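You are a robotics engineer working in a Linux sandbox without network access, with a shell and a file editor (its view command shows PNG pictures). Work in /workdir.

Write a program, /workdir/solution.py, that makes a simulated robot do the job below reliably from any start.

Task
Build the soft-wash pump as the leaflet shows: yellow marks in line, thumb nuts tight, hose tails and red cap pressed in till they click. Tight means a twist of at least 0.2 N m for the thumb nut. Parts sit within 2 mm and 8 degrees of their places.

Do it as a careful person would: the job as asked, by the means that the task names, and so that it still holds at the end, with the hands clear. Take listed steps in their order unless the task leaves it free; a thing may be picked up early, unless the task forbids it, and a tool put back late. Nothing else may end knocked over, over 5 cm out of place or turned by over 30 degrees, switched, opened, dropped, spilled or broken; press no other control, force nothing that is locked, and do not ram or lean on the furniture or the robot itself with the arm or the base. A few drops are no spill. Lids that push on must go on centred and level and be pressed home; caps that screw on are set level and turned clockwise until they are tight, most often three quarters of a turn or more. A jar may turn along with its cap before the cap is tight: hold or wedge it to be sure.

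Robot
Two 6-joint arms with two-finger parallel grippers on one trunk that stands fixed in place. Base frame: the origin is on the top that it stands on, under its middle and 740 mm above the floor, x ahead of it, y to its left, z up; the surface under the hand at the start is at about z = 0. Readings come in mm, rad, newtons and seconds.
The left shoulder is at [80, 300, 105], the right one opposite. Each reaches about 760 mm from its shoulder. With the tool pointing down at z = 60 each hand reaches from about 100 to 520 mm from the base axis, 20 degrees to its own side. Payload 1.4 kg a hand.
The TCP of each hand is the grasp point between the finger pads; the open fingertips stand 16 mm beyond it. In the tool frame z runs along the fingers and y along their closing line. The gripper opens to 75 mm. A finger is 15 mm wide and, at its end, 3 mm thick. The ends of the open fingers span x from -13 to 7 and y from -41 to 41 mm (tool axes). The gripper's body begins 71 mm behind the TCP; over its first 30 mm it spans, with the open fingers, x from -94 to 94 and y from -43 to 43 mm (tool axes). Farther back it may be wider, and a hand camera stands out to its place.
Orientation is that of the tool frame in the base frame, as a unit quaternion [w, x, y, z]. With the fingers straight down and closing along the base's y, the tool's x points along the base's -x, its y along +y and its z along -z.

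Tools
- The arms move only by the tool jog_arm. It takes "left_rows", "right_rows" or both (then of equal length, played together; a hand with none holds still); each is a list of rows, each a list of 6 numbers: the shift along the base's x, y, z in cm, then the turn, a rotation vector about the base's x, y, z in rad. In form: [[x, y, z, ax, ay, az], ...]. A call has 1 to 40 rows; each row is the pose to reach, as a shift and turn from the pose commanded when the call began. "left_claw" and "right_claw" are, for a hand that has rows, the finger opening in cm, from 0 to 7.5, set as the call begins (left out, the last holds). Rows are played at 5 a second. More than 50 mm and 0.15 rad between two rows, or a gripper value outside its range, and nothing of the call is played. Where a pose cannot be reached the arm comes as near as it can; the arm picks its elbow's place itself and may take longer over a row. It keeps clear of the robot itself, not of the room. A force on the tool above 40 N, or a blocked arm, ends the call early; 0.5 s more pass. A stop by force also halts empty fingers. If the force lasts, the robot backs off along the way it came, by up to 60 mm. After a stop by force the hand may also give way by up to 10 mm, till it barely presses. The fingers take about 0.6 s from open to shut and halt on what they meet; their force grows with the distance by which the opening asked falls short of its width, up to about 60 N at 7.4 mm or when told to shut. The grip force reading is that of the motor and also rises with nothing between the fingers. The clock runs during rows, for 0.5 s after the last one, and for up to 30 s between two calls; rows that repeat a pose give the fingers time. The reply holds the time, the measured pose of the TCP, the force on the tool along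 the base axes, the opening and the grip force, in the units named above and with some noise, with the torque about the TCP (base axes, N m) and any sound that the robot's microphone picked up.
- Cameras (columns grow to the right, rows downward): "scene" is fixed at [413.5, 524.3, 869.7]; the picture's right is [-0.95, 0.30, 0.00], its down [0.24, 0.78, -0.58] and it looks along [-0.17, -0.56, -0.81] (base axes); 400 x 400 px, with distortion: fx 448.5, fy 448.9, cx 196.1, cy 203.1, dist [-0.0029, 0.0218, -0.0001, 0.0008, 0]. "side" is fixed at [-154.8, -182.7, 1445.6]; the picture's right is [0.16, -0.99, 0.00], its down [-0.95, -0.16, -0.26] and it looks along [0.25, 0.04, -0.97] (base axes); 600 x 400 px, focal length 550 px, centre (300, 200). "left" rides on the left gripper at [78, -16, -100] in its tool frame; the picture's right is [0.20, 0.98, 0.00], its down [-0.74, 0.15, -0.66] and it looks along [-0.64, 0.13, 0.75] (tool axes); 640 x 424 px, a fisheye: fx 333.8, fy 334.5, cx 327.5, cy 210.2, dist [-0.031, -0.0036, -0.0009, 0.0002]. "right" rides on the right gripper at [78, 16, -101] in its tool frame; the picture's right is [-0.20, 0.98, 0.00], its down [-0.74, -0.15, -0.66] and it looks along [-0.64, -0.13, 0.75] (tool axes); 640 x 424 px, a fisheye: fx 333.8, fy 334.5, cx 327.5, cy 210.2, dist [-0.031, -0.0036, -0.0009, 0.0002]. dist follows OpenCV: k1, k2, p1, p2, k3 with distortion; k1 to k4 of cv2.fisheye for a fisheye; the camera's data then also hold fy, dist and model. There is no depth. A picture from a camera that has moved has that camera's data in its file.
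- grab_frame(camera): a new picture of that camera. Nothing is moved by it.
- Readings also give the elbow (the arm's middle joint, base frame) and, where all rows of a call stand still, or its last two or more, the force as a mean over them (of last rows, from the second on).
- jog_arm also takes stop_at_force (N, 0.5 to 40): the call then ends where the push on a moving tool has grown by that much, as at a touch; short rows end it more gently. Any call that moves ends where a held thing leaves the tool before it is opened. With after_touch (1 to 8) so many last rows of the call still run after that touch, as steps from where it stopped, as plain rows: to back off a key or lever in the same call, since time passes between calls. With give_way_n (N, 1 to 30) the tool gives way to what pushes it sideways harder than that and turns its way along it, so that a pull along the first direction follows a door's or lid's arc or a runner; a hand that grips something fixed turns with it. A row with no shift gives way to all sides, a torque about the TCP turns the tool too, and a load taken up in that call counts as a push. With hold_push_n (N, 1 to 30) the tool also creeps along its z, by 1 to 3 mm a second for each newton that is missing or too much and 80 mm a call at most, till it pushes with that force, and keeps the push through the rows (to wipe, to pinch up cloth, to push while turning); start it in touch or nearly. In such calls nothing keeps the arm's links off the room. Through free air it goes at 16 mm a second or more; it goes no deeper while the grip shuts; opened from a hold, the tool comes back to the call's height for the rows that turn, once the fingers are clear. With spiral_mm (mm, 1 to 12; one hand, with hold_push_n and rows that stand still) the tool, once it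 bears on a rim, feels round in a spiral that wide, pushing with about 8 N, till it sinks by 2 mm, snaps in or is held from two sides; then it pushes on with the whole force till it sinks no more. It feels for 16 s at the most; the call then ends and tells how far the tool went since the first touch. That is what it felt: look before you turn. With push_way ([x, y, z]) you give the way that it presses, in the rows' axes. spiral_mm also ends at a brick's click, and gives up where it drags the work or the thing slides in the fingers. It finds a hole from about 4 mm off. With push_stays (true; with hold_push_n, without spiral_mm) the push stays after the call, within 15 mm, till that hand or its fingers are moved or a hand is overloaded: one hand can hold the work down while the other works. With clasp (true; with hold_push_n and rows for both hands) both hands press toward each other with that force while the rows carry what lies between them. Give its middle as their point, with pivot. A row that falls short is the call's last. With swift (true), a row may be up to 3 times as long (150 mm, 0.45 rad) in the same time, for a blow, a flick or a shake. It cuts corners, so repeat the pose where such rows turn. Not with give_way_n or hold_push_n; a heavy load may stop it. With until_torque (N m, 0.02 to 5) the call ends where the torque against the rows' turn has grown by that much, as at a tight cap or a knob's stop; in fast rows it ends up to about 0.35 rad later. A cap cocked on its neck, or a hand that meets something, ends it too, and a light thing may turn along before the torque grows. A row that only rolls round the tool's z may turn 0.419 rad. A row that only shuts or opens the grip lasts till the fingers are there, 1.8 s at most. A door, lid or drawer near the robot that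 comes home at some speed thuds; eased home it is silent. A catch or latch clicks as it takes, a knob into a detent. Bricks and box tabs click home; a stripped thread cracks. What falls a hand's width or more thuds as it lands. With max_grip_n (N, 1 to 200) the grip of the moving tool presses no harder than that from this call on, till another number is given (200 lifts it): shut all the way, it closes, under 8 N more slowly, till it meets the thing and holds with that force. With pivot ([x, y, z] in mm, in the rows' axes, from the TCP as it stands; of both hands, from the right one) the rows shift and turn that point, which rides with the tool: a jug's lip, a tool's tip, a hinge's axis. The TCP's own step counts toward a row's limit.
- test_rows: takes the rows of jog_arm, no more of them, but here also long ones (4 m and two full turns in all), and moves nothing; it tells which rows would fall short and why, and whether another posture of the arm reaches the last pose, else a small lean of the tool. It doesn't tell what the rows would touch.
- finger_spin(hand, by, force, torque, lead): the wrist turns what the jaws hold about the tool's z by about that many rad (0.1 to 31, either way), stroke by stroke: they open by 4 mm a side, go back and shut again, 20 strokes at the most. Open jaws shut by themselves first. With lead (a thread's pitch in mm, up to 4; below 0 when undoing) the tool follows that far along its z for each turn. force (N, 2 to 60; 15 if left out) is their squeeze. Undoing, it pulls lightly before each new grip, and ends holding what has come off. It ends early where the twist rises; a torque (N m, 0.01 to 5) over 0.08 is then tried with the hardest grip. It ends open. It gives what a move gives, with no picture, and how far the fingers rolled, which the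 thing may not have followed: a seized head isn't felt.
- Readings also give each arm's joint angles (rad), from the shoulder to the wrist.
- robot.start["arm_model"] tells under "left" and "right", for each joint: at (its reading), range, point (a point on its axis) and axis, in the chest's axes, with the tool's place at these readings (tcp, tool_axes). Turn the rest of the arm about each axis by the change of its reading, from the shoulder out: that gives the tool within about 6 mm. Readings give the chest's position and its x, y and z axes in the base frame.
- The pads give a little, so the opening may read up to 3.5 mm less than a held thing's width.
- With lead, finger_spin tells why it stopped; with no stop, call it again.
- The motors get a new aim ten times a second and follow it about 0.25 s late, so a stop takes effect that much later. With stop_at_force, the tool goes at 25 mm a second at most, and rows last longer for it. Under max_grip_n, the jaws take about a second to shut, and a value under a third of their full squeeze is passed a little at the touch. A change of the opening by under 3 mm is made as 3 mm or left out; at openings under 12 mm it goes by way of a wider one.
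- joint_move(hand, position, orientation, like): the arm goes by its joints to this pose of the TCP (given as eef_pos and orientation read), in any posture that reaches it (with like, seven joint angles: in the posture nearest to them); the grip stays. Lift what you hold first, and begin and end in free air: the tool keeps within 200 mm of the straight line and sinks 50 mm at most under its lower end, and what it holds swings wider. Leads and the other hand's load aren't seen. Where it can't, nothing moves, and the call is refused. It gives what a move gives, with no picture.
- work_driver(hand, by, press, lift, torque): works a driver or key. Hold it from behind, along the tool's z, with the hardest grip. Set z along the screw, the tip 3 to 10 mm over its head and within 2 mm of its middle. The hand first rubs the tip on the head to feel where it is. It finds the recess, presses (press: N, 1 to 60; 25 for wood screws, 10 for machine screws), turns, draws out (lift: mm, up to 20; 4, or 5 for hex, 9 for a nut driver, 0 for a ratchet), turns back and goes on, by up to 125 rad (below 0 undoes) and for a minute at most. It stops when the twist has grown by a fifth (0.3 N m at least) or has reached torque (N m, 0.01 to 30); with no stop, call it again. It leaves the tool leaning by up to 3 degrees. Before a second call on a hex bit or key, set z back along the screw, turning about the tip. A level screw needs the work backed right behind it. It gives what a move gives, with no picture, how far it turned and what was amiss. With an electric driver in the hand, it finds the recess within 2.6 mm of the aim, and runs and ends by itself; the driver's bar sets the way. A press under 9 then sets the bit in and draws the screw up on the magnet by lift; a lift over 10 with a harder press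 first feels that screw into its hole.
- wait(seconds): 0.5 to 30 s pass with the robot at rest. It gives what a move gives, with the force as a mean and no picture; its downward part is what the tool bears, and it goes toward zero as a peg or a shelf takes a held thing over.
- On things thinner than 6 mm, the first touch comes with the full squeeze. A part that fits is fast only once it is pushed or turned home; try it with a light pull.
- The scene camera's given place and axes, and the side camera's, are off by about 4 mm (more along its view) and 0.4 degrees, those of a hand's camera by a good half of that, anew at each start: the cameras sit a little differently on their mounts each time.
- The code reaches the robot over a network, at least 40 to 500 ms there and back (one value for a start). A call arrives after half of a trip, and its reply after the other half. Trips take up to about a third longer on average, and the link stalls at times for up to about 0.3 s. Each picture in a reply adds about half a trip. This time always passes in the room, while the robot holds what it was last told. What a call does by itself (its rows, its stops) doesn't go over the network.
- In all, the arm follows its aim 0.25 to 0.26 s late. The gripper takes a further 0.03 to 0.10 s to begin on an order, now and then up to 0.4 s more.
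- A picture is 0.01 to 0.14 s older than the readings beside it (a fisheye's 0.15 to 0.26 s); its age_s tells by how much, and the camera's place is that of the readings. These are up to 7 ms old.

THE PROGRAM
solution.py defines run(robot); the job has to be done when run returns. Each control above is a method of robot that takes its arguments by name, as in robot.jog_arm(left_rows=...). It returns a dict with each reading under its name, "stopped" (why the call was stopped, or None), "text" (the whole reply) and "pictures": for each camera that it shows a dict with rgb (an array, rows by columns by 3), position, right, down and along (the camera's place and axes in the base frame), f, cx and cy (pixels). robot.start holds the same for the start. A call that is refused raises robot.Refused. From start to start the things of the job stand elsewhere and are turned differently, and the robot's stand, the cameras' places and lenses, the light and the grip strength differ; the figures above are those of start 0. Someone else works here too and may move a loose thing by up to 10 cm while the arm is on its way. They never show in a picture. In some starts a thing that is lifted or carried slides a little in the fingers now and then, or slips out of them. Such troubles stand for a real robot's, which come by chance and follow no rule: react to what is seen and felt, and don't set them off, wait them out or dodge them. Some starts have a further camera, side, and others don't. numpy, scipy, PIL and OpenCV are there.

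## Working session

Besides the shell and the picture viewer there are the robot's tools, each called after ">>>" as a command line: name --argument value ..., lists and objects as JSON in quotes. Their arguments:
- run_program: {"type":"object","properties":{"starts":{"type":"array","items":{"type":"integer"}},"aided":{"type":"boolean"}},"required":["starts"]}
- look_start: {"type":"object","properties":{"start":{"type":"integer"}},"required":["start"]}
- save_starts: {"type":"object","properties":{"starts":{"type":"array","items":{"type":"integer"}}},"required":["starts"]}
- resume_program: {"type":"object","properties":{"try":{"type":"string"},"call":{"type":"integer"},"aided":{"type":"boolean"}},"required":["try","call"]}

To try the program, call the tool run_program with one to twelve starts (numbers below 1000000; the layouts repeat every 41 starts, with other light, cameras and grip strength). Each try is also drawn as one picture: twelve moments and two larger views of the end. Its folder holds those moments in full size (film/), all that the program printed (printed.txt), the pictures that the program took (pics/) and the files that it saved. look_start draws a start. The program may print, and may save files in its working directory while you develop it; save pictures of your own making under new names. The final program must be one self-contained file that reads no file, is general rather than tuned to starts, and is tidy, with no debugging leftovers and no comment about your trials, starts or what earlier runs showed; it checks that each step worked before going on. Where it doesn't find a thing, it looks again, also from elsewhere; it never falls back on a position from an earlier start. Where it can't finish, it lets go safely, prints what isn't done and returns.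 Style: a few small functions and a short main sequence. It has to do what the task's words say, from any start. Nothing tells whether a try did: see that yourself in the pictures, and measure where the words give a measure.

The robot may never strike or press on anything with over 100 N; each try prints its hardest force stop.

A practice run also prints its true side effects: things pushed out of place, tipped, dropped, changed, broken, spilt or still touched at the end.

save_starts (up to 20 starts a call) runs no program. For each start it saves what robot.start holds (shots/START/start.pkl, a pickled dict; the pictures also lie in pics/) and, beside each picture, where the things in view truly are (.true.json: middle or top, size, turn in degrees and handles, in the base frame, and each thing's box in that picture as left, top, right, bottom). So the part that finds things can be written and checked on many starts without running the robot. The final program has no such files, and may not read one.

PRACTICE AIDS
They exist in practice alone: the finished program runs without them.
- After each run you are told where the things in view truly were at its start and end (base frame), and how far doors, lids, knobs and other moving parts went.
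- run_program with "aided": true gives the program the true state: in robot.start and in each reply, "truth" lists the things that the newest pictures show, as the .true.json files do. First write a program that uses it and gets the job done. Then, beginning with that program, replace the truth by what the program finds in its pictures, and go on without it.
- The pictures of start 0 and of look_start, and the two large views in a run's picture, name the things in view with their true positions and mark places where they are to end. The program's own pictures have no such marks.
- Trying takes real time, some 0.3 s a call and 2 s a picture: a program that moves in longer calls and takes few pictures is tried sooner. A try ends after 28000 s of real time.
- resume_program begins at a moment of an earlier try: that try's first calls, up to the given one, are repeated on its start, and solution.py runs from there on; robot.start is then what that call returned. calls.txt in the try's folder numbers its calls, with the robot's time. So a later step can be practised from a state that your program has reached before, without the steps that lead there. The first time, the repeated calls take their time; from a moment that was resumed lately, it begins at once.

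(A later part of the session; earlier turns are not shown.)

View /workdir/v/a.png

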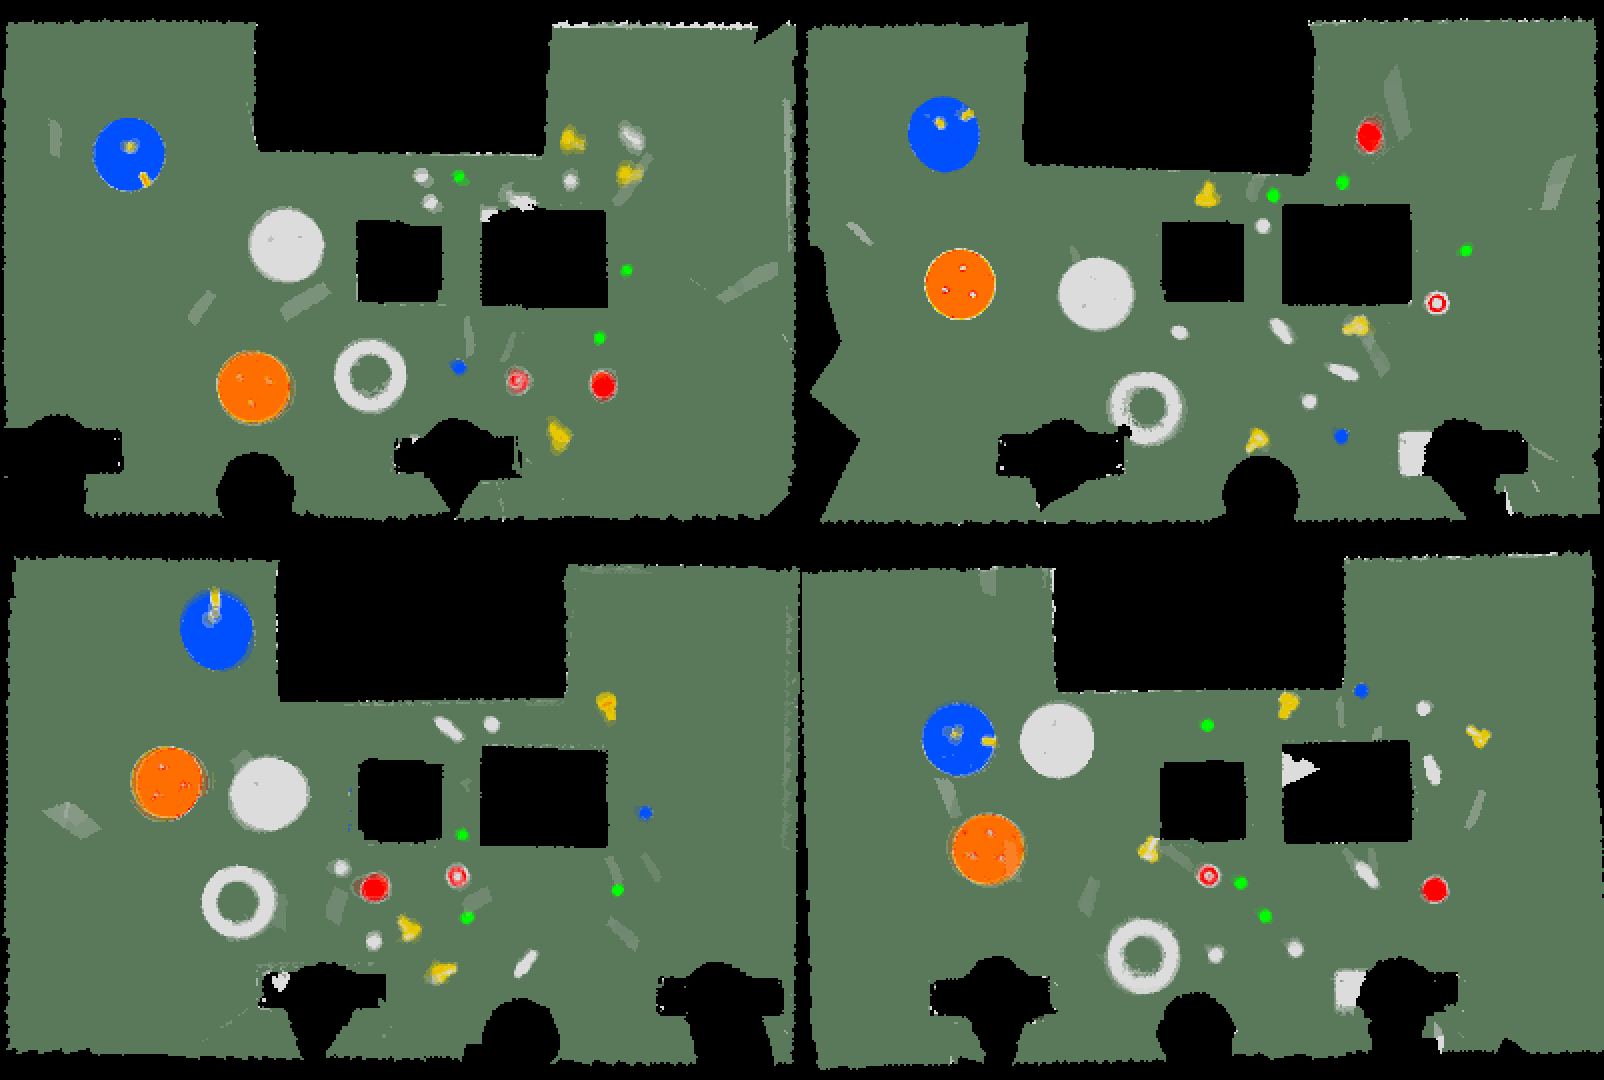

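```bash
cd /workdir; ls; ls src; wc -l src/*; cat mk.sh; cat dbg.py; cat src/a_base.py src/b_shapes.py
```

```text
__pycache__
c1.pkl
c1.py
c2.py
c3.py
c4.py
cam.py
dbg.py
dev.py
fake.py
fitg.py
fits.py
g1.py
g2.py
g3.pkl
g3.py
g4.py
g5.py
kin.py
mk.sh
mos.py
p1.py
p2.py
pics
runs
shots
solution.py
src
start0
t.py
truth.py
v
xlib.py
a_base.py
b_shapes.py
c_vision.py
d_chain.py
e_arm.py
f_scene.py
g_moves.py
h_calibration.py
i_colour.py
j_identify.py
k_survey.py
   92 src/a_base.py
  113 src/b_shapes.py
  145 src/c_vision.py
   70 src/d_chain.py
  152 src/e_arm.py
  129 src/f_scene.py
   71 src/g_moves.py
   96 src/h_calibration.py
  103 src/i_colour.py
  103 src/j_identify.py
   34 src/k_survey.py
 1108 total
#!/bin/bash
# mk.sh [test file]: development build
cd /workdir; cat src/[a-y]_*.py ${1:-src/z_main.py} dbg.py > solution.py; python3 -m py_compile solution.py


import pickle as _pk, traceback as _tb
np.set_printoptions(suppress=True, linewidth=200, precision=2)
LOG = []
_shot = Arm.shot
def _s(self):
    s = _shot(self)
    s.n = len(LOG)
    LOG.append(dict(h=self.name, angles=s.angles, gap=self.gap, frame=s.frame, errors=self.errors.copy(), t=self.reply['time_s'], masked=np.packbits(s.masked)))
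    return s
Arm.shot = _s
_play = Arm.play
def _p(self, path, **o):
    r = _play(self, path, **o)
    for l in self.reply['text'].split('\n'):
        if l and not (l.startswith(('left_', 'right_', 'time_s', 'chest')) or 'joints allow' in l):
            print('  ! %.0f' % self.reply['time_s'], self.name, l[:300])
    return r
Arm.play = _p
_run = run
def run(robot):
    try:
        _run(robot)
    except Exception:
        print(_tb.format_exc())
    _pk.dump(({k: v for k, v in robot.start.items() if k != 'truth'}, LOG), open('log.pkl', 'wb'))
"""Builds the soft-wash pump with two soft arms, guided by the hand cameras.

Lengths are in mm, angles in rad. A pose is a 4 x 4 matrix. The frame of a part has its origin in
the middle of the face that goes down in the pump, and z up along its axis.
"""
import itertools
from collections import namedtuple

import cv2
import numpy as np
from scipy.optimize import least_squares
from scipy.spatial.transform import Rotation

HANDS = ("left", "right")
UP = np.array([0.0, 0.0, 1.0])
TOOL_DOWN = np.diag([-1.0, 1.0, -1.0])
THIRD = 2 * np.pi / 3


# ---------------------------------------------------------------- geometry

def rot(vector):
    return cv2.Rodrigues(np.array(vector, float))[0]


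def rotvec(matrix):
    return Rotation.from_matrix(matrix).as_rotvec()


def pose(turn=None, place=(0, 0, 0)):
    out = np.eye(4)
    out[:3, :3] = np.eye(3) if turn is None else turn
    out[:3, 3] = place
    return out


def inv(frame):
    return pose(frame[:3, :3].T, -frame[:3, 3] @ frame[:3, :3])


def apply(frame, points):
    return np.asarray(points, float) @ frame[:3, :3].T + frame[:3, 3]


def shifted(frame, by):
    return pose(frame[:3, :3], frame[:3, 3] + by)


def twisted(frame, twist):
    """The frame shifted by twist[:3] and turned about its own origin by twist[3:]."""
    return pose(rot(twist[3:]) @ frame[:3, :3], frame[:3, 3] + twist[:3])


def between(start, end):
    return np.r_[end[:3, 3] - start[:3, 3], rotvec(end[:3, :3] @ start[:3, :3].T)]


def turned(frame, vector, about):
    return pose(rot(vector), about) @ shifted(frame, -np.asarray(about, float))


def unit(vector):
    return vector / (np.linalg.norm(vector, axis=-1, keepdims=True) + 1e-12)


def polar(radius, angle, height=0.0):
    return np.array([radius * np.cos(angle), radius * np.sin(angle), height])


def heading(vector):
    return np.arctan2(vector[1], vector[0])


def wrap(angle, period=2 * np.pi):
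    return (angle + period / 2) % period - period / 2


def standing(place, yaw=0.0):
    return pose(rot(UP * yaw), place)


def aligned(frame, axis):
    """The frame turned the shortest way about its origin so that its z lies along the axis."""
    cross = np.cross(frame[:3, 2], axis)
    angle = np.arctan2(np.linalg.norm(cross), frame[:3, 2] @ axis)
    way = unit(cross) if np.linalg.norm(cross) > 1e-9 else frame[:3, 0]
    return twisted(frame, np.r_[0, 0, 0, way * angle])


def lean(frame):
    return np.arccos(np.clip(frame[2, 2], -1, 1))


# ---------------------------------------------------------------- the parts

class Shape:
    """A body made of upright cylinders (x, y, low, high, radius) with round holes (x, y, height, radius)."""

    def __init__(self, solids, holes=(), bore=0.0):
        self.solids = np.array(solids, float)
        self.bore = bore
        self.radius = (np.hypot(*self.solids[:, :2].T) + self.solids[:, 4]).max()
        self.height = self.solids[:, 3].max()
        rims = [(x, y, z, r) for x, y, low, high, r in solids for z in (low, high)] + list(holes)
        points, tangents = [], []
        for x, y, z, r in rims:
            angles = np.linspace(0, 2 * np.pi, int(12 + 2 * r), endpoint=False)
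            points += [polar(r, a, z) + (x, y, 0) for a in angles]
            tangents += [polar(1, a + np.pi / 2) for a in angles]
        self.rims, self.tangents = np.array(points), np.array(tangents)

    def edges(self, eye):
        """Points and directions of the rims and of the outline seen from the eye."""
        points, tangents = [self.rims], [self.tangents]
        for x, y, low, high, r in self.solids:
            away = eye[:2] - (x, y)
            spread = np.arccos(min(1.0, r / (np.hypot(*away) + 1e-6)))
            count = int(2 + (high - low) / 2)
            rise = np.outer(low + (high - low) * (np.arange(count) + 0.5) / count, UP)
            for side in (-1, 1):
                points.append(polar(r, heading(away) + side * spread) + (x, y, 0) + rise)
                tangents.append(np.tile(UP, (count, 1)))
        return np.vstack(points), np.vstack(tangents)

    def hides(self, eye, points, skin=0.35):
        """Which of the points lie behind or inside the body, seen from the eye."""
        x, y, low, high, r = self.solids.T
        way = points - eye
        way[:, 2] = np.where(np.abs(way[:, 2]) < 1e-6, 1e-6, way[:, 2])
        square = (way[:, :2] ** 2).sum(1)[:, None] + 1e-9
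        middle = -(way[:, :1] * (eye[0] - x) + way[:, 1:2] * (eye[1] - y)) / square
        miss = ((eye[0] - x) ** 2 + (eye[1] - y) ** 2) / square - middle ** 2
        half = np.sqrt(np.maximum((r - skin) ** 2 / square - miss, 0))
        ends = (low + skin - eye[2]) / way[:, 2:], (high - skin - eye[2]) / way[:, 2:]
        enter = np.maximum(np.maximum(middle - half, np.minimum(*ends)), 0)
        leave = np.minimum(np.minimum(middle + half, np.maximum(*ends)), 1)
        hit = enter < leave
        if self.bore:
            free = np.sqrt(np.maximum((self.bore + skin) ** 2 / square - miss, 0))
            hit &= (enter < middle - free) | (leave > middle + free)
        return hit.any(1)

    def resting(self, tilt, yaw, place):
        """The body's frame when it rests at this tilt with its middle over the place."""
        turn = rot(UP * yaw) @ rot((0, tilt, 0))
        return pose(turn, place - turn[:, 2] * (1, 1, 0) * self.height / 2 - UP * (self.rims @ turn[2]).min())

    def balls(self, frame):
        """Balls (x, y, z, radius) along the body's rims, placed by the frame."""
        points = apply(frame, self.rims[::6])
        return np.c_[points, np.ones(len(points))]

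    def distance(self, points):
        x, y, low, high, r = self.solids.T
        out = np.hypot(points[..., :1] - x, points[..., 1:2] - y)
        out = np.maximum(out - r, self.bore - out) if self.bore else out - r
        over = np.maximum(points[..., 2:] - high, low - points[..., 2:])
        return (np.hypot(np.maximum(out, 0), np.maximum(over, 0)) + np.minimum(np.maximum(out, over), 0)).min(-1)


def ring(radius, first, *rest, count=3):
    return [(*polar(radius, first + k * THIRD)[:2], *rest) for k in range(count)]


def stack(*steps):
    """Cylinders on one axis, from (height, radius) pairs going up."""
    tops = np.cumsum([height for height, _ in steps])
    return [(0, 0, top - height, top, radius) for top, (height, radius) in zip(tops, steps)]


STUD_CIRCLE, STUD_TOP = 43.0, 70.5
SHAPES = {
    "motor": Shape([(0, 0, -10, 0, 52), (0, 0, 0, 12.5, 4.9)] + ring(STUD_CIRCLE, 0, 0, STUD_TOP, 2.6)),
    "housing": Shape(stack((20, 52)), ring(STUD_CIRCLE, 0, 20, 3.25) + [(0, 0, 20, 34), (0, 0, 0, 34)], bore=34),
    "diaphragm": Shape(stack((6, 52), (10, 7.9)), ring(STUD_CIRCLE, 0, 6, 3.3) + ring(25, THIRD / 2, 6, 5.85)),
    "plate": Shape(stack((20, 52), (10, 10.9)),
                   ring(STUD_CIRCLE, 0, 20, 3.3) + ring(25, THIRD / 2, 20, 6.25) + [(0, 0, 30, 6.4)]),
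    "cover": Shape(stack((20, 52), (16, 19), (8, 6.9)) + ring(37, -THIRD / 2, 20, 30.5, 9.9, count=2),
                   ring(STUD_CIRCLE, 0, 20, 3.3) + ring(37, -THIRD / 2, 30.5, 5.8, count=2)),
    "bearing": Shape(stack((12, 16)), [(0, 0, 12, r) for r in (5.3, 8.3, 13.45)], bore=5.3),
    "piston": Shape(stack((6, 5.1), (9.7, 8.9)), [(0, 0, 15.7, 5.4)]),
    "inlet": Shape(stack((6, 5.25), (10, 7.7))),
    "outlet": Shape(stack((6, 5.25), (10, 7.7))),
    "nut": Shape(stack((20, 5.85), (12, 12.8)), [(0, 0, 0, 3.2), (0, 0, 32, 3.2)]),
    "tail": Shape(stack((10, 5.1), (12, 8.25), (20, 5.7))),
    "cap": Shape(stack((22, 15))),
}

# For each kind: its hue, how many there are, and the tilts at which it can rest on the bench.
Kind = namedtuple("Kind", "hue count rests")
LEVEL, FLIPPED = np.pi / 2, np.pi
KINDS = {
    "housing": Kind("grey", 1, [0]),
    "diaphragm": Kind("orange", 1, [0]),
    "plate": Kind("grey", 1, [0]),
    "cover": Kind("blue", 1, [0]),
    "bearing": Kind("red", 1, [0, LEVEL]),
    "piston": Kind("grey", 3, [0, LEVEL, FLIPPED]),
    "inlet": Kind("green", 3, [0, LEVEL, FLIPPED]),
    "outlet": Kind("blue", 1, [0, LEVEL, FLIPPED]),
    "nut": Kind("brass", 3, [0, 1.24, LEVEL, FLIPPED]),
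    "tail": Kind("grey", 2, [0, 1.71]),
    "cap": Kind("red", 1, [0, LEVEL, FLIPPED]),
}
PLATES = ("housing", "diaphragm", "plate", "cover")
```

```bash
cd /workdir; cat src/c_vision.py src/d_chain.py src/e_arm.py
```

```text
# ---------------------------------------------------------------- pictures

class Shot:
    """A picture of a hand camera, with the pose from which it was taken."""

    def __init__(self, picture):
        self.rgb = cv2.GaussianBlur(picture["rgb"].astype(np.float32), (0, 0), 0.7)
        self.focal = np.array([picture["f"], picture["fy"]])
        self.centre = np.array([picture["cx"], picture["cy"]])
        self.bend = np.r_[np.array(picture["dist"])[::-1], 1.0]
        axes = np.array([picture["right"], picture["down"], picture["along"]]).T
        self.read = pose(Rotation.from_matrix(axes).as_matrix(), picture["position"])
        self.frame = self.read
        self.masked = np.zeros(self.rgb.shape[:2], bool)
        self.arm = self.angles = self.hues = None

    def placed(self):
        """Sets the camera's pose by what is now known of the arm's errors."""
        self.frame = self.arm.tool(self.angles) @ self.arm.lens()
        return self

    def project(self, points):
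        local = apply(inv(self.frame), np.atleast_2d(points))
        angle = np.arctan2(np.hypot(local[:, 0], local[:, 1]), local[:, 2])
        angle = np.minimum(angle, 1.5)
        return unit(local[:, :2]) * (angle * np.polyval(self.bend, angle ** 2))[:, None] * self.focal + self.centre

    def rays(self, pixels):
        flat = (np.atleast_2d(pixels) - self.centre) / self.focal
        angle = size = np.hypot(flat[:, 0], flat[:, 1])
        for _ in range(6):
            angle = size / np.polyval(self.bend, angle ** 2)
        return np.c_[unit(flat) * np.sin(angle)[:, None], np.cos(angle)] @ self.frame[:3, :3].T

    def on_level(self, pixels, height):
        rays = self.rays(pixels)
        return self.frame[:3, 3] + rays * ((height - self.frame[2, 3]) / np.minimum(rays[:, 2:], -1e-3))

    def shows(self, pixels):
        rows, columns = self.masked.shape
        column, row = np.round(pixels).astype(int).T
        inside = (column > 2) & (column < columns - 3) & (row > 2) & (row < rows - 3)
        inside &= np.hypot(*((pixels - self.centre) / self.focal).T) < 0.97
        return inside & ~self.masked[row.clip(0, rows - 1), column.clip(0, columns - 1)]

    def sample(self, pixels, image=None):
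        pixels = pixels.astype(np.float32)
        return cv2.remap(self.rgb if image is None else image, pixels[..., 0], pixels[..., 1], cv2.INTER_CUBIC,
                         borderMode=cv2.BORDER_REPLICATE)

    def outline(self, bodies, others=()):
        """The edges of the bodies that are in view: their points, pixels and normals in the picture."""
        eye = self.frame[:3, 3]
        found = [(frame, *shape.edges(apply(inv(frame), eye))) for shape, frame in bodies]
        points = np.vstack([apply(frame, p) for frame, p, _ in found])
        tangents = np.vstack([t @ frame[:3, :3].T for frame, _, t in found])
        pixels = self.project(points)
        seen = self.shows(pixels)
        for group, skin in ((bodies, 0.35), (others, -1.5)):
            for shape, frame in group:
                seen[seen] = ~shape.hides(apply(inv(frame), eye), apply(inv(frame), points[seen]), skin)
        along = unit(self.project(points[seen] + 0.1 * tangents[seen]) - pixels[seen])
        return points[seen], pixels[seen], along[:, ::-1] * (-1, 1)

    def nearest_edges(self, pixels, normals, reach):
        """Along each normal, the offset to the most likely edge and how strong that edge is."""
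        steps = np.arange(-reach - 1, reach + 1.01, 0.5)
        line = pixels[:, None] + steps[:, None] * normals[:, None]
        side = (normals[:, ::-1] * (-1, 1))[:, None]
        profile = sum(self.sample(line + k * side) for k in (-1.2, 0, 1.2)) / 3
        slope = np.linalg.norm(profile[:, 2:] - profile[:, :-2], axis=2)
        before, at, after = slope[:, :-2], slope[:, 1:-1], slope[:, 2:]
        merit = ((at > before) & (at >= after)) * np.minimum(at, 20) * np.exp(-(steps[2:-2] / reach) ** 2)
        best = np.arange(len(pixels)), merit.argmax(1)
        fine = 0.25 * (before - after)[best] / np.minimum((before + after - 2 * at)[best], -1e-6)
        return steps[2:-2][best[1]] + fine.clip(-0.25, 0.25), at[best] * (merit[best] > 0)

    def best_shift(self, pixels, normals, reach, slack=3):
        """The shift of an outline at which it meets the most edges that run its way, and its score."""
        low = np.floor(pixels.min(0)).astype(int) - reach - 4
        size = np.ceil(pixels.max(0)).astype(int) + reach + 5 - low
        window = cv2.warpAffine(self.rgb, np.c_[np.eye(2), -low], tuple(size), borderMode=cv2.BORDER_REPLICATE)
        dx, dy = (cv2.Sobel(window, -1, *order, scale=0.125) for order in ((1, 0), (0, 1)))
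        xx, xy, yy = (dx * dx).sum(2), (dx * dy).sum(2), (dy * dy).sum(2)
        strength, way = np.sqrt(xx + yy), 0.5 * np.arctan2(2 * xy, xx - yy)
        strength = strength / (strength + 4)
        bins = np.round(np.arctan2(normals[:, 1], normals[:, 0]) * 12 / np.pi).astype(int) % 12
        total = np.zeros((2 * reach + 1,) * 2, np.float32)
        for k in np.unique(bins):
            match = strength * np.cos(way - k * np.pi / 12) ** 8
            match = cv2.blur(cv2.dilate(match, np.ones((slack, slack))), (3, 3))
            for column, row in np.round(pixels[bins == k] - low).astype(int):
                total += match[row - reach:row + reach + 1, column - reach:column + reach + 1]
        row, column = np.unravel_index(total.argmax(), total.shape)
        return np.array([column - reach, row - reach]), total.max() / len(pixels)


class Fit:
    """A pose found in pictures, what they tell about it, and the share of edges that were met."""

    def __init__(self, frame, information, share, count):
        self.frame, self.information, self.share, self.count = frame, information, share, count


def fit_edges(shots, bodies, frame, spread, reaches=(6, 4, 3, 2, 2), others=(), guess=None):
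    """Moves the frame, in which the bodies are given, till their edges lie on those of the pictures.

    spread is how far the frame may be from the guess: six standard deviations or an information matrix.
    """
    guess = frame if guess is None else guess
    prior = spread if np.ndim(spread) == 2 else np.diag(np.array(spread, float) ** -2)
    for reach in reaches:
        rows, offsets, strengths = [], [], []
        for shot in shots:
            points, pixels, normals = shot.outline([(shape, frame @ at) for shape, at in bodies], others)
            if len(points):
                offset, strength = shot.nearest_edges(pixels, normals, reach)
                slope = np.stack([((shot.project(points + 0.1 * e) - pixels) * normals).sum(1) * 10
                                  for e in np.eye(3)], 1)
                rows.append(np.c_[slope, np.cross(points - frame[:3, 3], slope)])
                offsets.append(offset)
                strengths.append(strength)
        if sum(map(len, offsets)) < 8:
            return Fit(frame, np.zeros((6, 6)), 0.0, 0)
        rows, offsets, strengths = np.vstack(rows), np.concatenate(offsets), np.concatenate(strengths)
        step, pull = np.zeros(6), prior @ between(frame, guess)
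        for soft in (1.0, 0.6, 0.35, 0.25, 0.25):
            misses = offsets - rows @ step
            weights = np.clip((strengths - 2) / 8, 0, 1) / (1 + (misses / (soft * reach)) ** 2) ** 2
            information = rows.T @ (rows * weights[:, None])
            step = np.linalg.solve(information + prior, rows.T @ (weights * offsets) + pull)
        frame = twisted(frame, step)
    return Fit(frame, information, np.mean((np.abs(misses) < 0.9) & (strengths > 2.5)), len(misses))


def search_edges(shot, bodies, frame, reach, others=(), slack=3):
    """The frame swung about the camera to where the bodies' edges match best, and the score there."""
    _, pixels, normals = shot.outline([(shape, frame @ at) for shape, at in bodies], others)
    if len(pixels) < 8:
        return frame, 0.0
    shift, score = shot.best_shift(pixels, normals, reach, slack)
    old, new = shot.rays([pixels.mean(0), pixels.mean(0) + shift])
    return turned(frame, np.cross(old, new), shot.frame[:3, 3]), score


# ---------------------------------------------------------------- kinematics

def spins(axis, angles):
    """Turns about the x, y or z axis (0, 1, 2), one for each angle."""
    out = np.zeros(np.shape(angles) + (3, 3))
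    i, j = (axis + 1) % 3, (axis + 2) % 3
    out[..., axis, axis] = 1
    out[..., i, i] = out[..., j, j] = np.cos(angles)
    out[..., j, i] = np.sin(angles)
    out[..., i, j] = -out[..., j, i]
    return out


class Chain:
    """The six joints of an arm. All angles are zero with the arm straight up, and count about z, y, y, y, x, z."""

    AXES = (2, 1, 1, 1, 0, 2)

    def __init__(self, model, chest):
        used = [0, 1, 3, 4, 5, 6]
        at, ranges, points, axes = (np.array(model[key], float)[used] for key in ("at", "range", "point", "axis"))
        zero = np.array([0, 0, 0, 0, np.pi / 2, 0])
        moved, joints, signs = np.eye(4), [], []
        for k in range(6):
            joints.append(apply(moved, points[k]) + chest)
            signs.append(np.sign((moved[:3, :3] @ axes[k])[self.AXES[k]]))
            moved = moved @ turned(np.eye(4), unit(axes[k]) * (zero[k] - at[k]), points[k])
        self.limits = np.sort((ranges - zero[:, None]) * np.array(signs)[:, None], axis=1)
        self.base = joints[0] * (1, 1, 0)
        wrist = np.array([joints[5][0], self.base[1], joints[4][2]])
        path = [self.base, *joints[1:4], wrist, wrist, apply(moved, model["tcp"]) + chest]
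        self.links = np.diff(path, axis=0) * (1, 0, 1)

    def joints(self, angles):
        """The turn of the tool, and the places of the base, shoulder, elbow, wrist (three) and tool."""
        angles = np.asarray(angles)
        turn, places = np.eye(3), [np.broadcast_to(self.base, angles.shape[:-1] + (3,))]
        for k, axis in enumerate(self.AXES):
            turn = turn @ spins(axis, angles[..., k])
            places.append(places[-1] + turn @ self.links[k])
        return turn, np.stack(places, -2)

    def forward(self, angles):
        turn, places = self.joints(angles)
        out = np.zeros(turn.shape[:-2] + (4, 4))
        out[..., :3, :3], out[..., :3, 3], out[..., 3, 3] = turn, places[..., -1, :], 1
        return out

    def inverse(self, frames):
        """The angles for tool poses; out of reach, the elbow's lies beyond its limit."""
        wrist = frames[..., :3, 3] - frames[..., :3, :3] @ self.links[5] - self.base
        swing = np.arctan2(wrist[..., 1], wrist[..., 0])
        local = spins(2, -swing) @ frames[..., :3, :3]
        pitch = np.arctan2(local[..., 0, 2], local[..., 2, 2]) % (2 * np.pi)
        side = -np.arcsin(np.clip(local[..., 1, 2], -1, 1))
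        roll = np.arctan2(local[..., 1, 0], local[..., 1, 1])
        out = np.hypot(wrist[..., 0], wrist[..., 1]) - self.links[0, 0] - self.links[3, 2] * np.sin(pitch)
        rise = wrist[..., 2] - self.links[0, 2] - self.links[3, 2] * np.cos(pitch)
        upper, fore = np.linalg.norm(self.links[1:3], axis=1)
        bend = np.arccos(np.clip((out ** 2 + rise ** 2 - upper ** 2 - fore ** 2) / (2 * upper * fore), -1, 1))
        shoulder = np.arctan2(out, rise) - np.arctan2(fore * np.sin(bend), upper + fore * np.cos(bend))
        elbow = np.where(bend > 0, bend - np.arctan2(self.links[2, 0], self.links[2, 2]), -1.0)
        return np.stack([swing, shoulder, elbow, pitch - shoulder - elbow, side, roll], -1)

    def room(self, angles):
        """How far the joint that is nearest to a limit is from it; a straight elbow counts as a limit."""
        low = np.maximum(self.limits[:, 0], [-9, -9, 0.45, -9, -9, -9])
        return np.minimum(angles - low, self.limits[:, 1] - angles).min(-1)



# ---------------------------------------------------------------- the arms

FINGER = np.array([(16, -3, 2), (-10, -32, 7), (-45, -88, 21), (-54, -100, 24), (-68, -100, 24)], float)
FINGER_EDGE = 7.0


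def finger_balls():
    """Balls (x, y, z, radius) that fill a finger, whose sections are (z, least x, thickness)."""
    balls = []
    for z in (14.5, 11, 7, 2, -4, -12, -22, -33, -45, -57):
        least, thick = (np.interp(-z, -FINGER[:, 0], FINGER[:, k]) for k in (1, 2))
        radius = max(1.5, thick / 2)
        balls += [(x, radius, z, radius) for x in np.linspace(least + radius, FINGER_EDGE - radius, 5)]
    return np.array(balls)


FINGER_BALLS = finger_balls()
BODY_BALLS = np.array([(x, y, -68, 18) for x in (-88, -62, -36, -10) for y in (-28, 0, 28)]
                      + [(-44, 0, z, 32) for z in (-105, -135)] + [(-86, 0, -90, 18)]
                      + [(x, 0, -112, 16) for x in (5, 30, 55)], float)


class Arm:
    """An arm's moves and readings, and the errors between these readings and the room."""

    # joint zeros, camera shift and turn, sag of joints 2 to 5, shift and turn of the arm's foot
    SPREAD = np.r_[[0.04] * 6, [2.5] * 3, [0.005] * 3, [0.008] * 4, 8, 8, 3, 0.015, 0.015, 0.003]
    USUAL = np.r_[np.zeros(12), 0.004, 0.008, 0.003, 0.01, np.zeros(6)]
    SHAKE = np.array([0.8, 1.0, -1.0, 1.0, 1.0, 1.0])

    def __init__(self, robot, name):
        self.robot, self.name = robot, name
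        self.side = 1 if name == "left" else -1
        self.chain = Chain(robot.start["arm_model"][name], np.array(robot.start["chest position"]))
        self.errors = self.USUAL
        self.take(robot.start)
        self.aim = self.angles
        self.mount = inv(self.chain.forward(self.angles)) @ Shot(robot.start["pictures"][name]).read
        self.held = None

    def take(self, reply):
        turn = Rotation.from_quat(np.roll(reply[self.name + "_orientation"], -1)).as_matrix()
        self.angles = self.chain.inverse(pose(turn, reply[self.name + "_eef_pos"]))
        self.gap = reply[self.name + "_finger_gap"]
        self.force = np.array(reply[self.name + "_wrist_force"])
        self.reply = reply

    def slack(self, angles, errors):
        """How far the joints truly are from their readings: their zeros, and their sag under the arm's weight."""
        turn, places = self.chain.joints(angles)
        hand = places[..., 4, :] + 60 * turn[..., 2]
        pitch = spins(2, angles[..., 0])
        side = pitch @ spins(1, angles[..., 1:4].sum(-1))

        def lever(joint, weight, axis=pitch[..., 1]):
            return (np.cross(weight - places[..., joint, :], -UP) * axis).sum(-1)

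        elbow, wrist = places[..., 2, :], places[..., 3, :]
        levers = [(lever(1, hand) + 0.8 * lever(1, wrist) + 0.8 * lever(1, elbow)) / 400,
                  (lever(2, hand) + 0.8 * lever(2, wrist)) / 300, lever(3, hand) / 130, lever(4, hand, side[..., 0]) / 60]
        out = np.zeros(angles.shape) + errors[:6]
        out[..., 1:5] += np.stack(levers, -1) * errors[12:16]
        return out

    def foot(self, errors):
        return turned(pose(None, errors[16:19]), errors[19:22], self.chain.base)

    def tool(self, angles=None, errors=None):
        """Where the tool truly is at these readings."""
        angles = self.angles if angles is None else angles
        errors = self.errors if errors is None else errors
        return self.foot(errors) @ self.chain.forward(angles + self.slack(angles, errors))

    def lens(self, errors=None):
        return twisted(self.mount, (self.errors if errors is None else errors)[6:12])

    def solve(self, frames):
        """The readings at which the tool truly has these poses."""
        angles = self.chain.inverse(inv(self.foot(self.errors)) @ frames)
        return angles - self.slack(angles, self.errors)

    def play(self, path, **options):
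        """Plays joint angles as rows; tells whether all of them were played."""
        for first in range(0, len(path), 40):
            part = np.array(path[first:first + 40])
            start = self.chain.forward(self.aim)
            rows = [(between(start, frame) * (0.1, 0.1, 0.1, 1, 1, 1)).tolist() for frame in self.chain.forward(part)]
            self.take(self.robot.jog_arm(**{self.name + "_rows": rows}, **options))
            if self.reply["stopped"] or "out of reach" in self.reply["text"] or "the measured one" in self.reply["text"]:
                self.aim = self.angles
                return False
            self.aim = part[-1]
        return True

    def stretch(self, start, end, pace=1.0):
        """Joint angles from start to end, in steps that one row may take."""
        frames = self.chain.forward(np.linspace(start, end, 9))
        steps = np.abs([between(a, b) for a, b in zip(frames, frames[1:])])
        size = max(np.linalg.norm(steps[:, :3], axis=1).max() / 42, np.linalg.norm(steps[:, 3:], axis=1).max() / 0.135)
        return np.linspace(start, end, int(8 * size / pace) + 2)[1:]

    def sweep(self, *stops, pace=1.0):
        stops = (self.aim,) + stops
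        rows = []
        for start, end in zip(stops, stops[1:]):
            steps = self.stretch(start, end, pace)
            before = steps[-2] if len(steps) > 1 else start
            rows += [0.6 * start + 0.4 * steps[0], *steps[:-1], 0.35 * before + 0.65 * end, end]
        return self.play(rows + [stops[-1]])

    def settle(self, size=0.02, count=10):
        """Shakes the joints free of their friction, less and less, so that they come to rest on their aim."""
        swings = [size * (1 - k / count) * (-1) ** k for k in range(count)] + [0, 0]
        done = self.play(self.aim + np.outer(swings, self.SHAKE))
        self.aim = self.aim + 0.6 * (self.angles - self.aim)
        return done

    def grip(self, gap, rows=4, **options):
        self.play([self.aim] * rows, **{self.name + "_claw": float(np.clip(gap, 0, 75)) / 10}, **options)

    def shot(self):
        shot = Shot(self.robot.grab_frame(camera=self.name)["pictures"][self.name])
        shot.arm, shot.angles = self, self.angles
        shot.frame = self.lens()
        shot.masked = self.own_outline(shot)
        return shot.placed()

    def own_outline(self, shot):
        """The pixels that the hand covers, in a shot whose frame is given in the tool's axes."""
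        blocks = [[(x, y, z) for x in (9, -100) for y in (-46, 0, 46) for z in (-65, -110)]]
        for side, sections in itertools.product((-1, 1), zip(FINGER, FINGER[1:])):
            blocks.append([(x, side * (self.gap / 2 + y), z) for z, least, thick in sections
                           for x in (least, FINGER_EDGE) for y in (0, thick)])
        mask = np.zeros(shot.masked.shape, np.uint8)
        for block in blocks:
            cv2.fillConvexPoly(mask, cv2.convexHull(shot.project(block).round().astype(np.int32)), 1)
        return cv2.dilate(mask, np.ones((7, 7))) > 0

    def load(self):
        return None if self.held is None else self.held.shape.balls(self.held.frame)

    def balls(self, angles, gap, load=None):
        """The middles of balls that fill the hand and the arm at these readings, and their radii."""
        fingers = FINGER_BALLS + (0, gap / 2, 0, 0)
        hand = np.vstack([fingers, fingers * (1, -1, 1, 1), BODY_BALLS, (88, -18 * self.side, -108, 21)])
        hand = hand if load is None else np.vstack([load, hand])
        turn, places = self.chain.joints(angles + self.errors[:6])
        middles = places[..., 6:, :] + hand[:, :3] @ np.swapaxes(turn, -1, -2)
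        links = np.r_[np.eye(7)[3:5], np.linspace(np.eye(7)[2], np.eye(7)[3], 5)[:-1]] @ places
        return apply(self.foot(self.errors), np.concatenate([middles, links], -2)), np.r_[hand[:, 3], 48, 46, [40] * 4]
```

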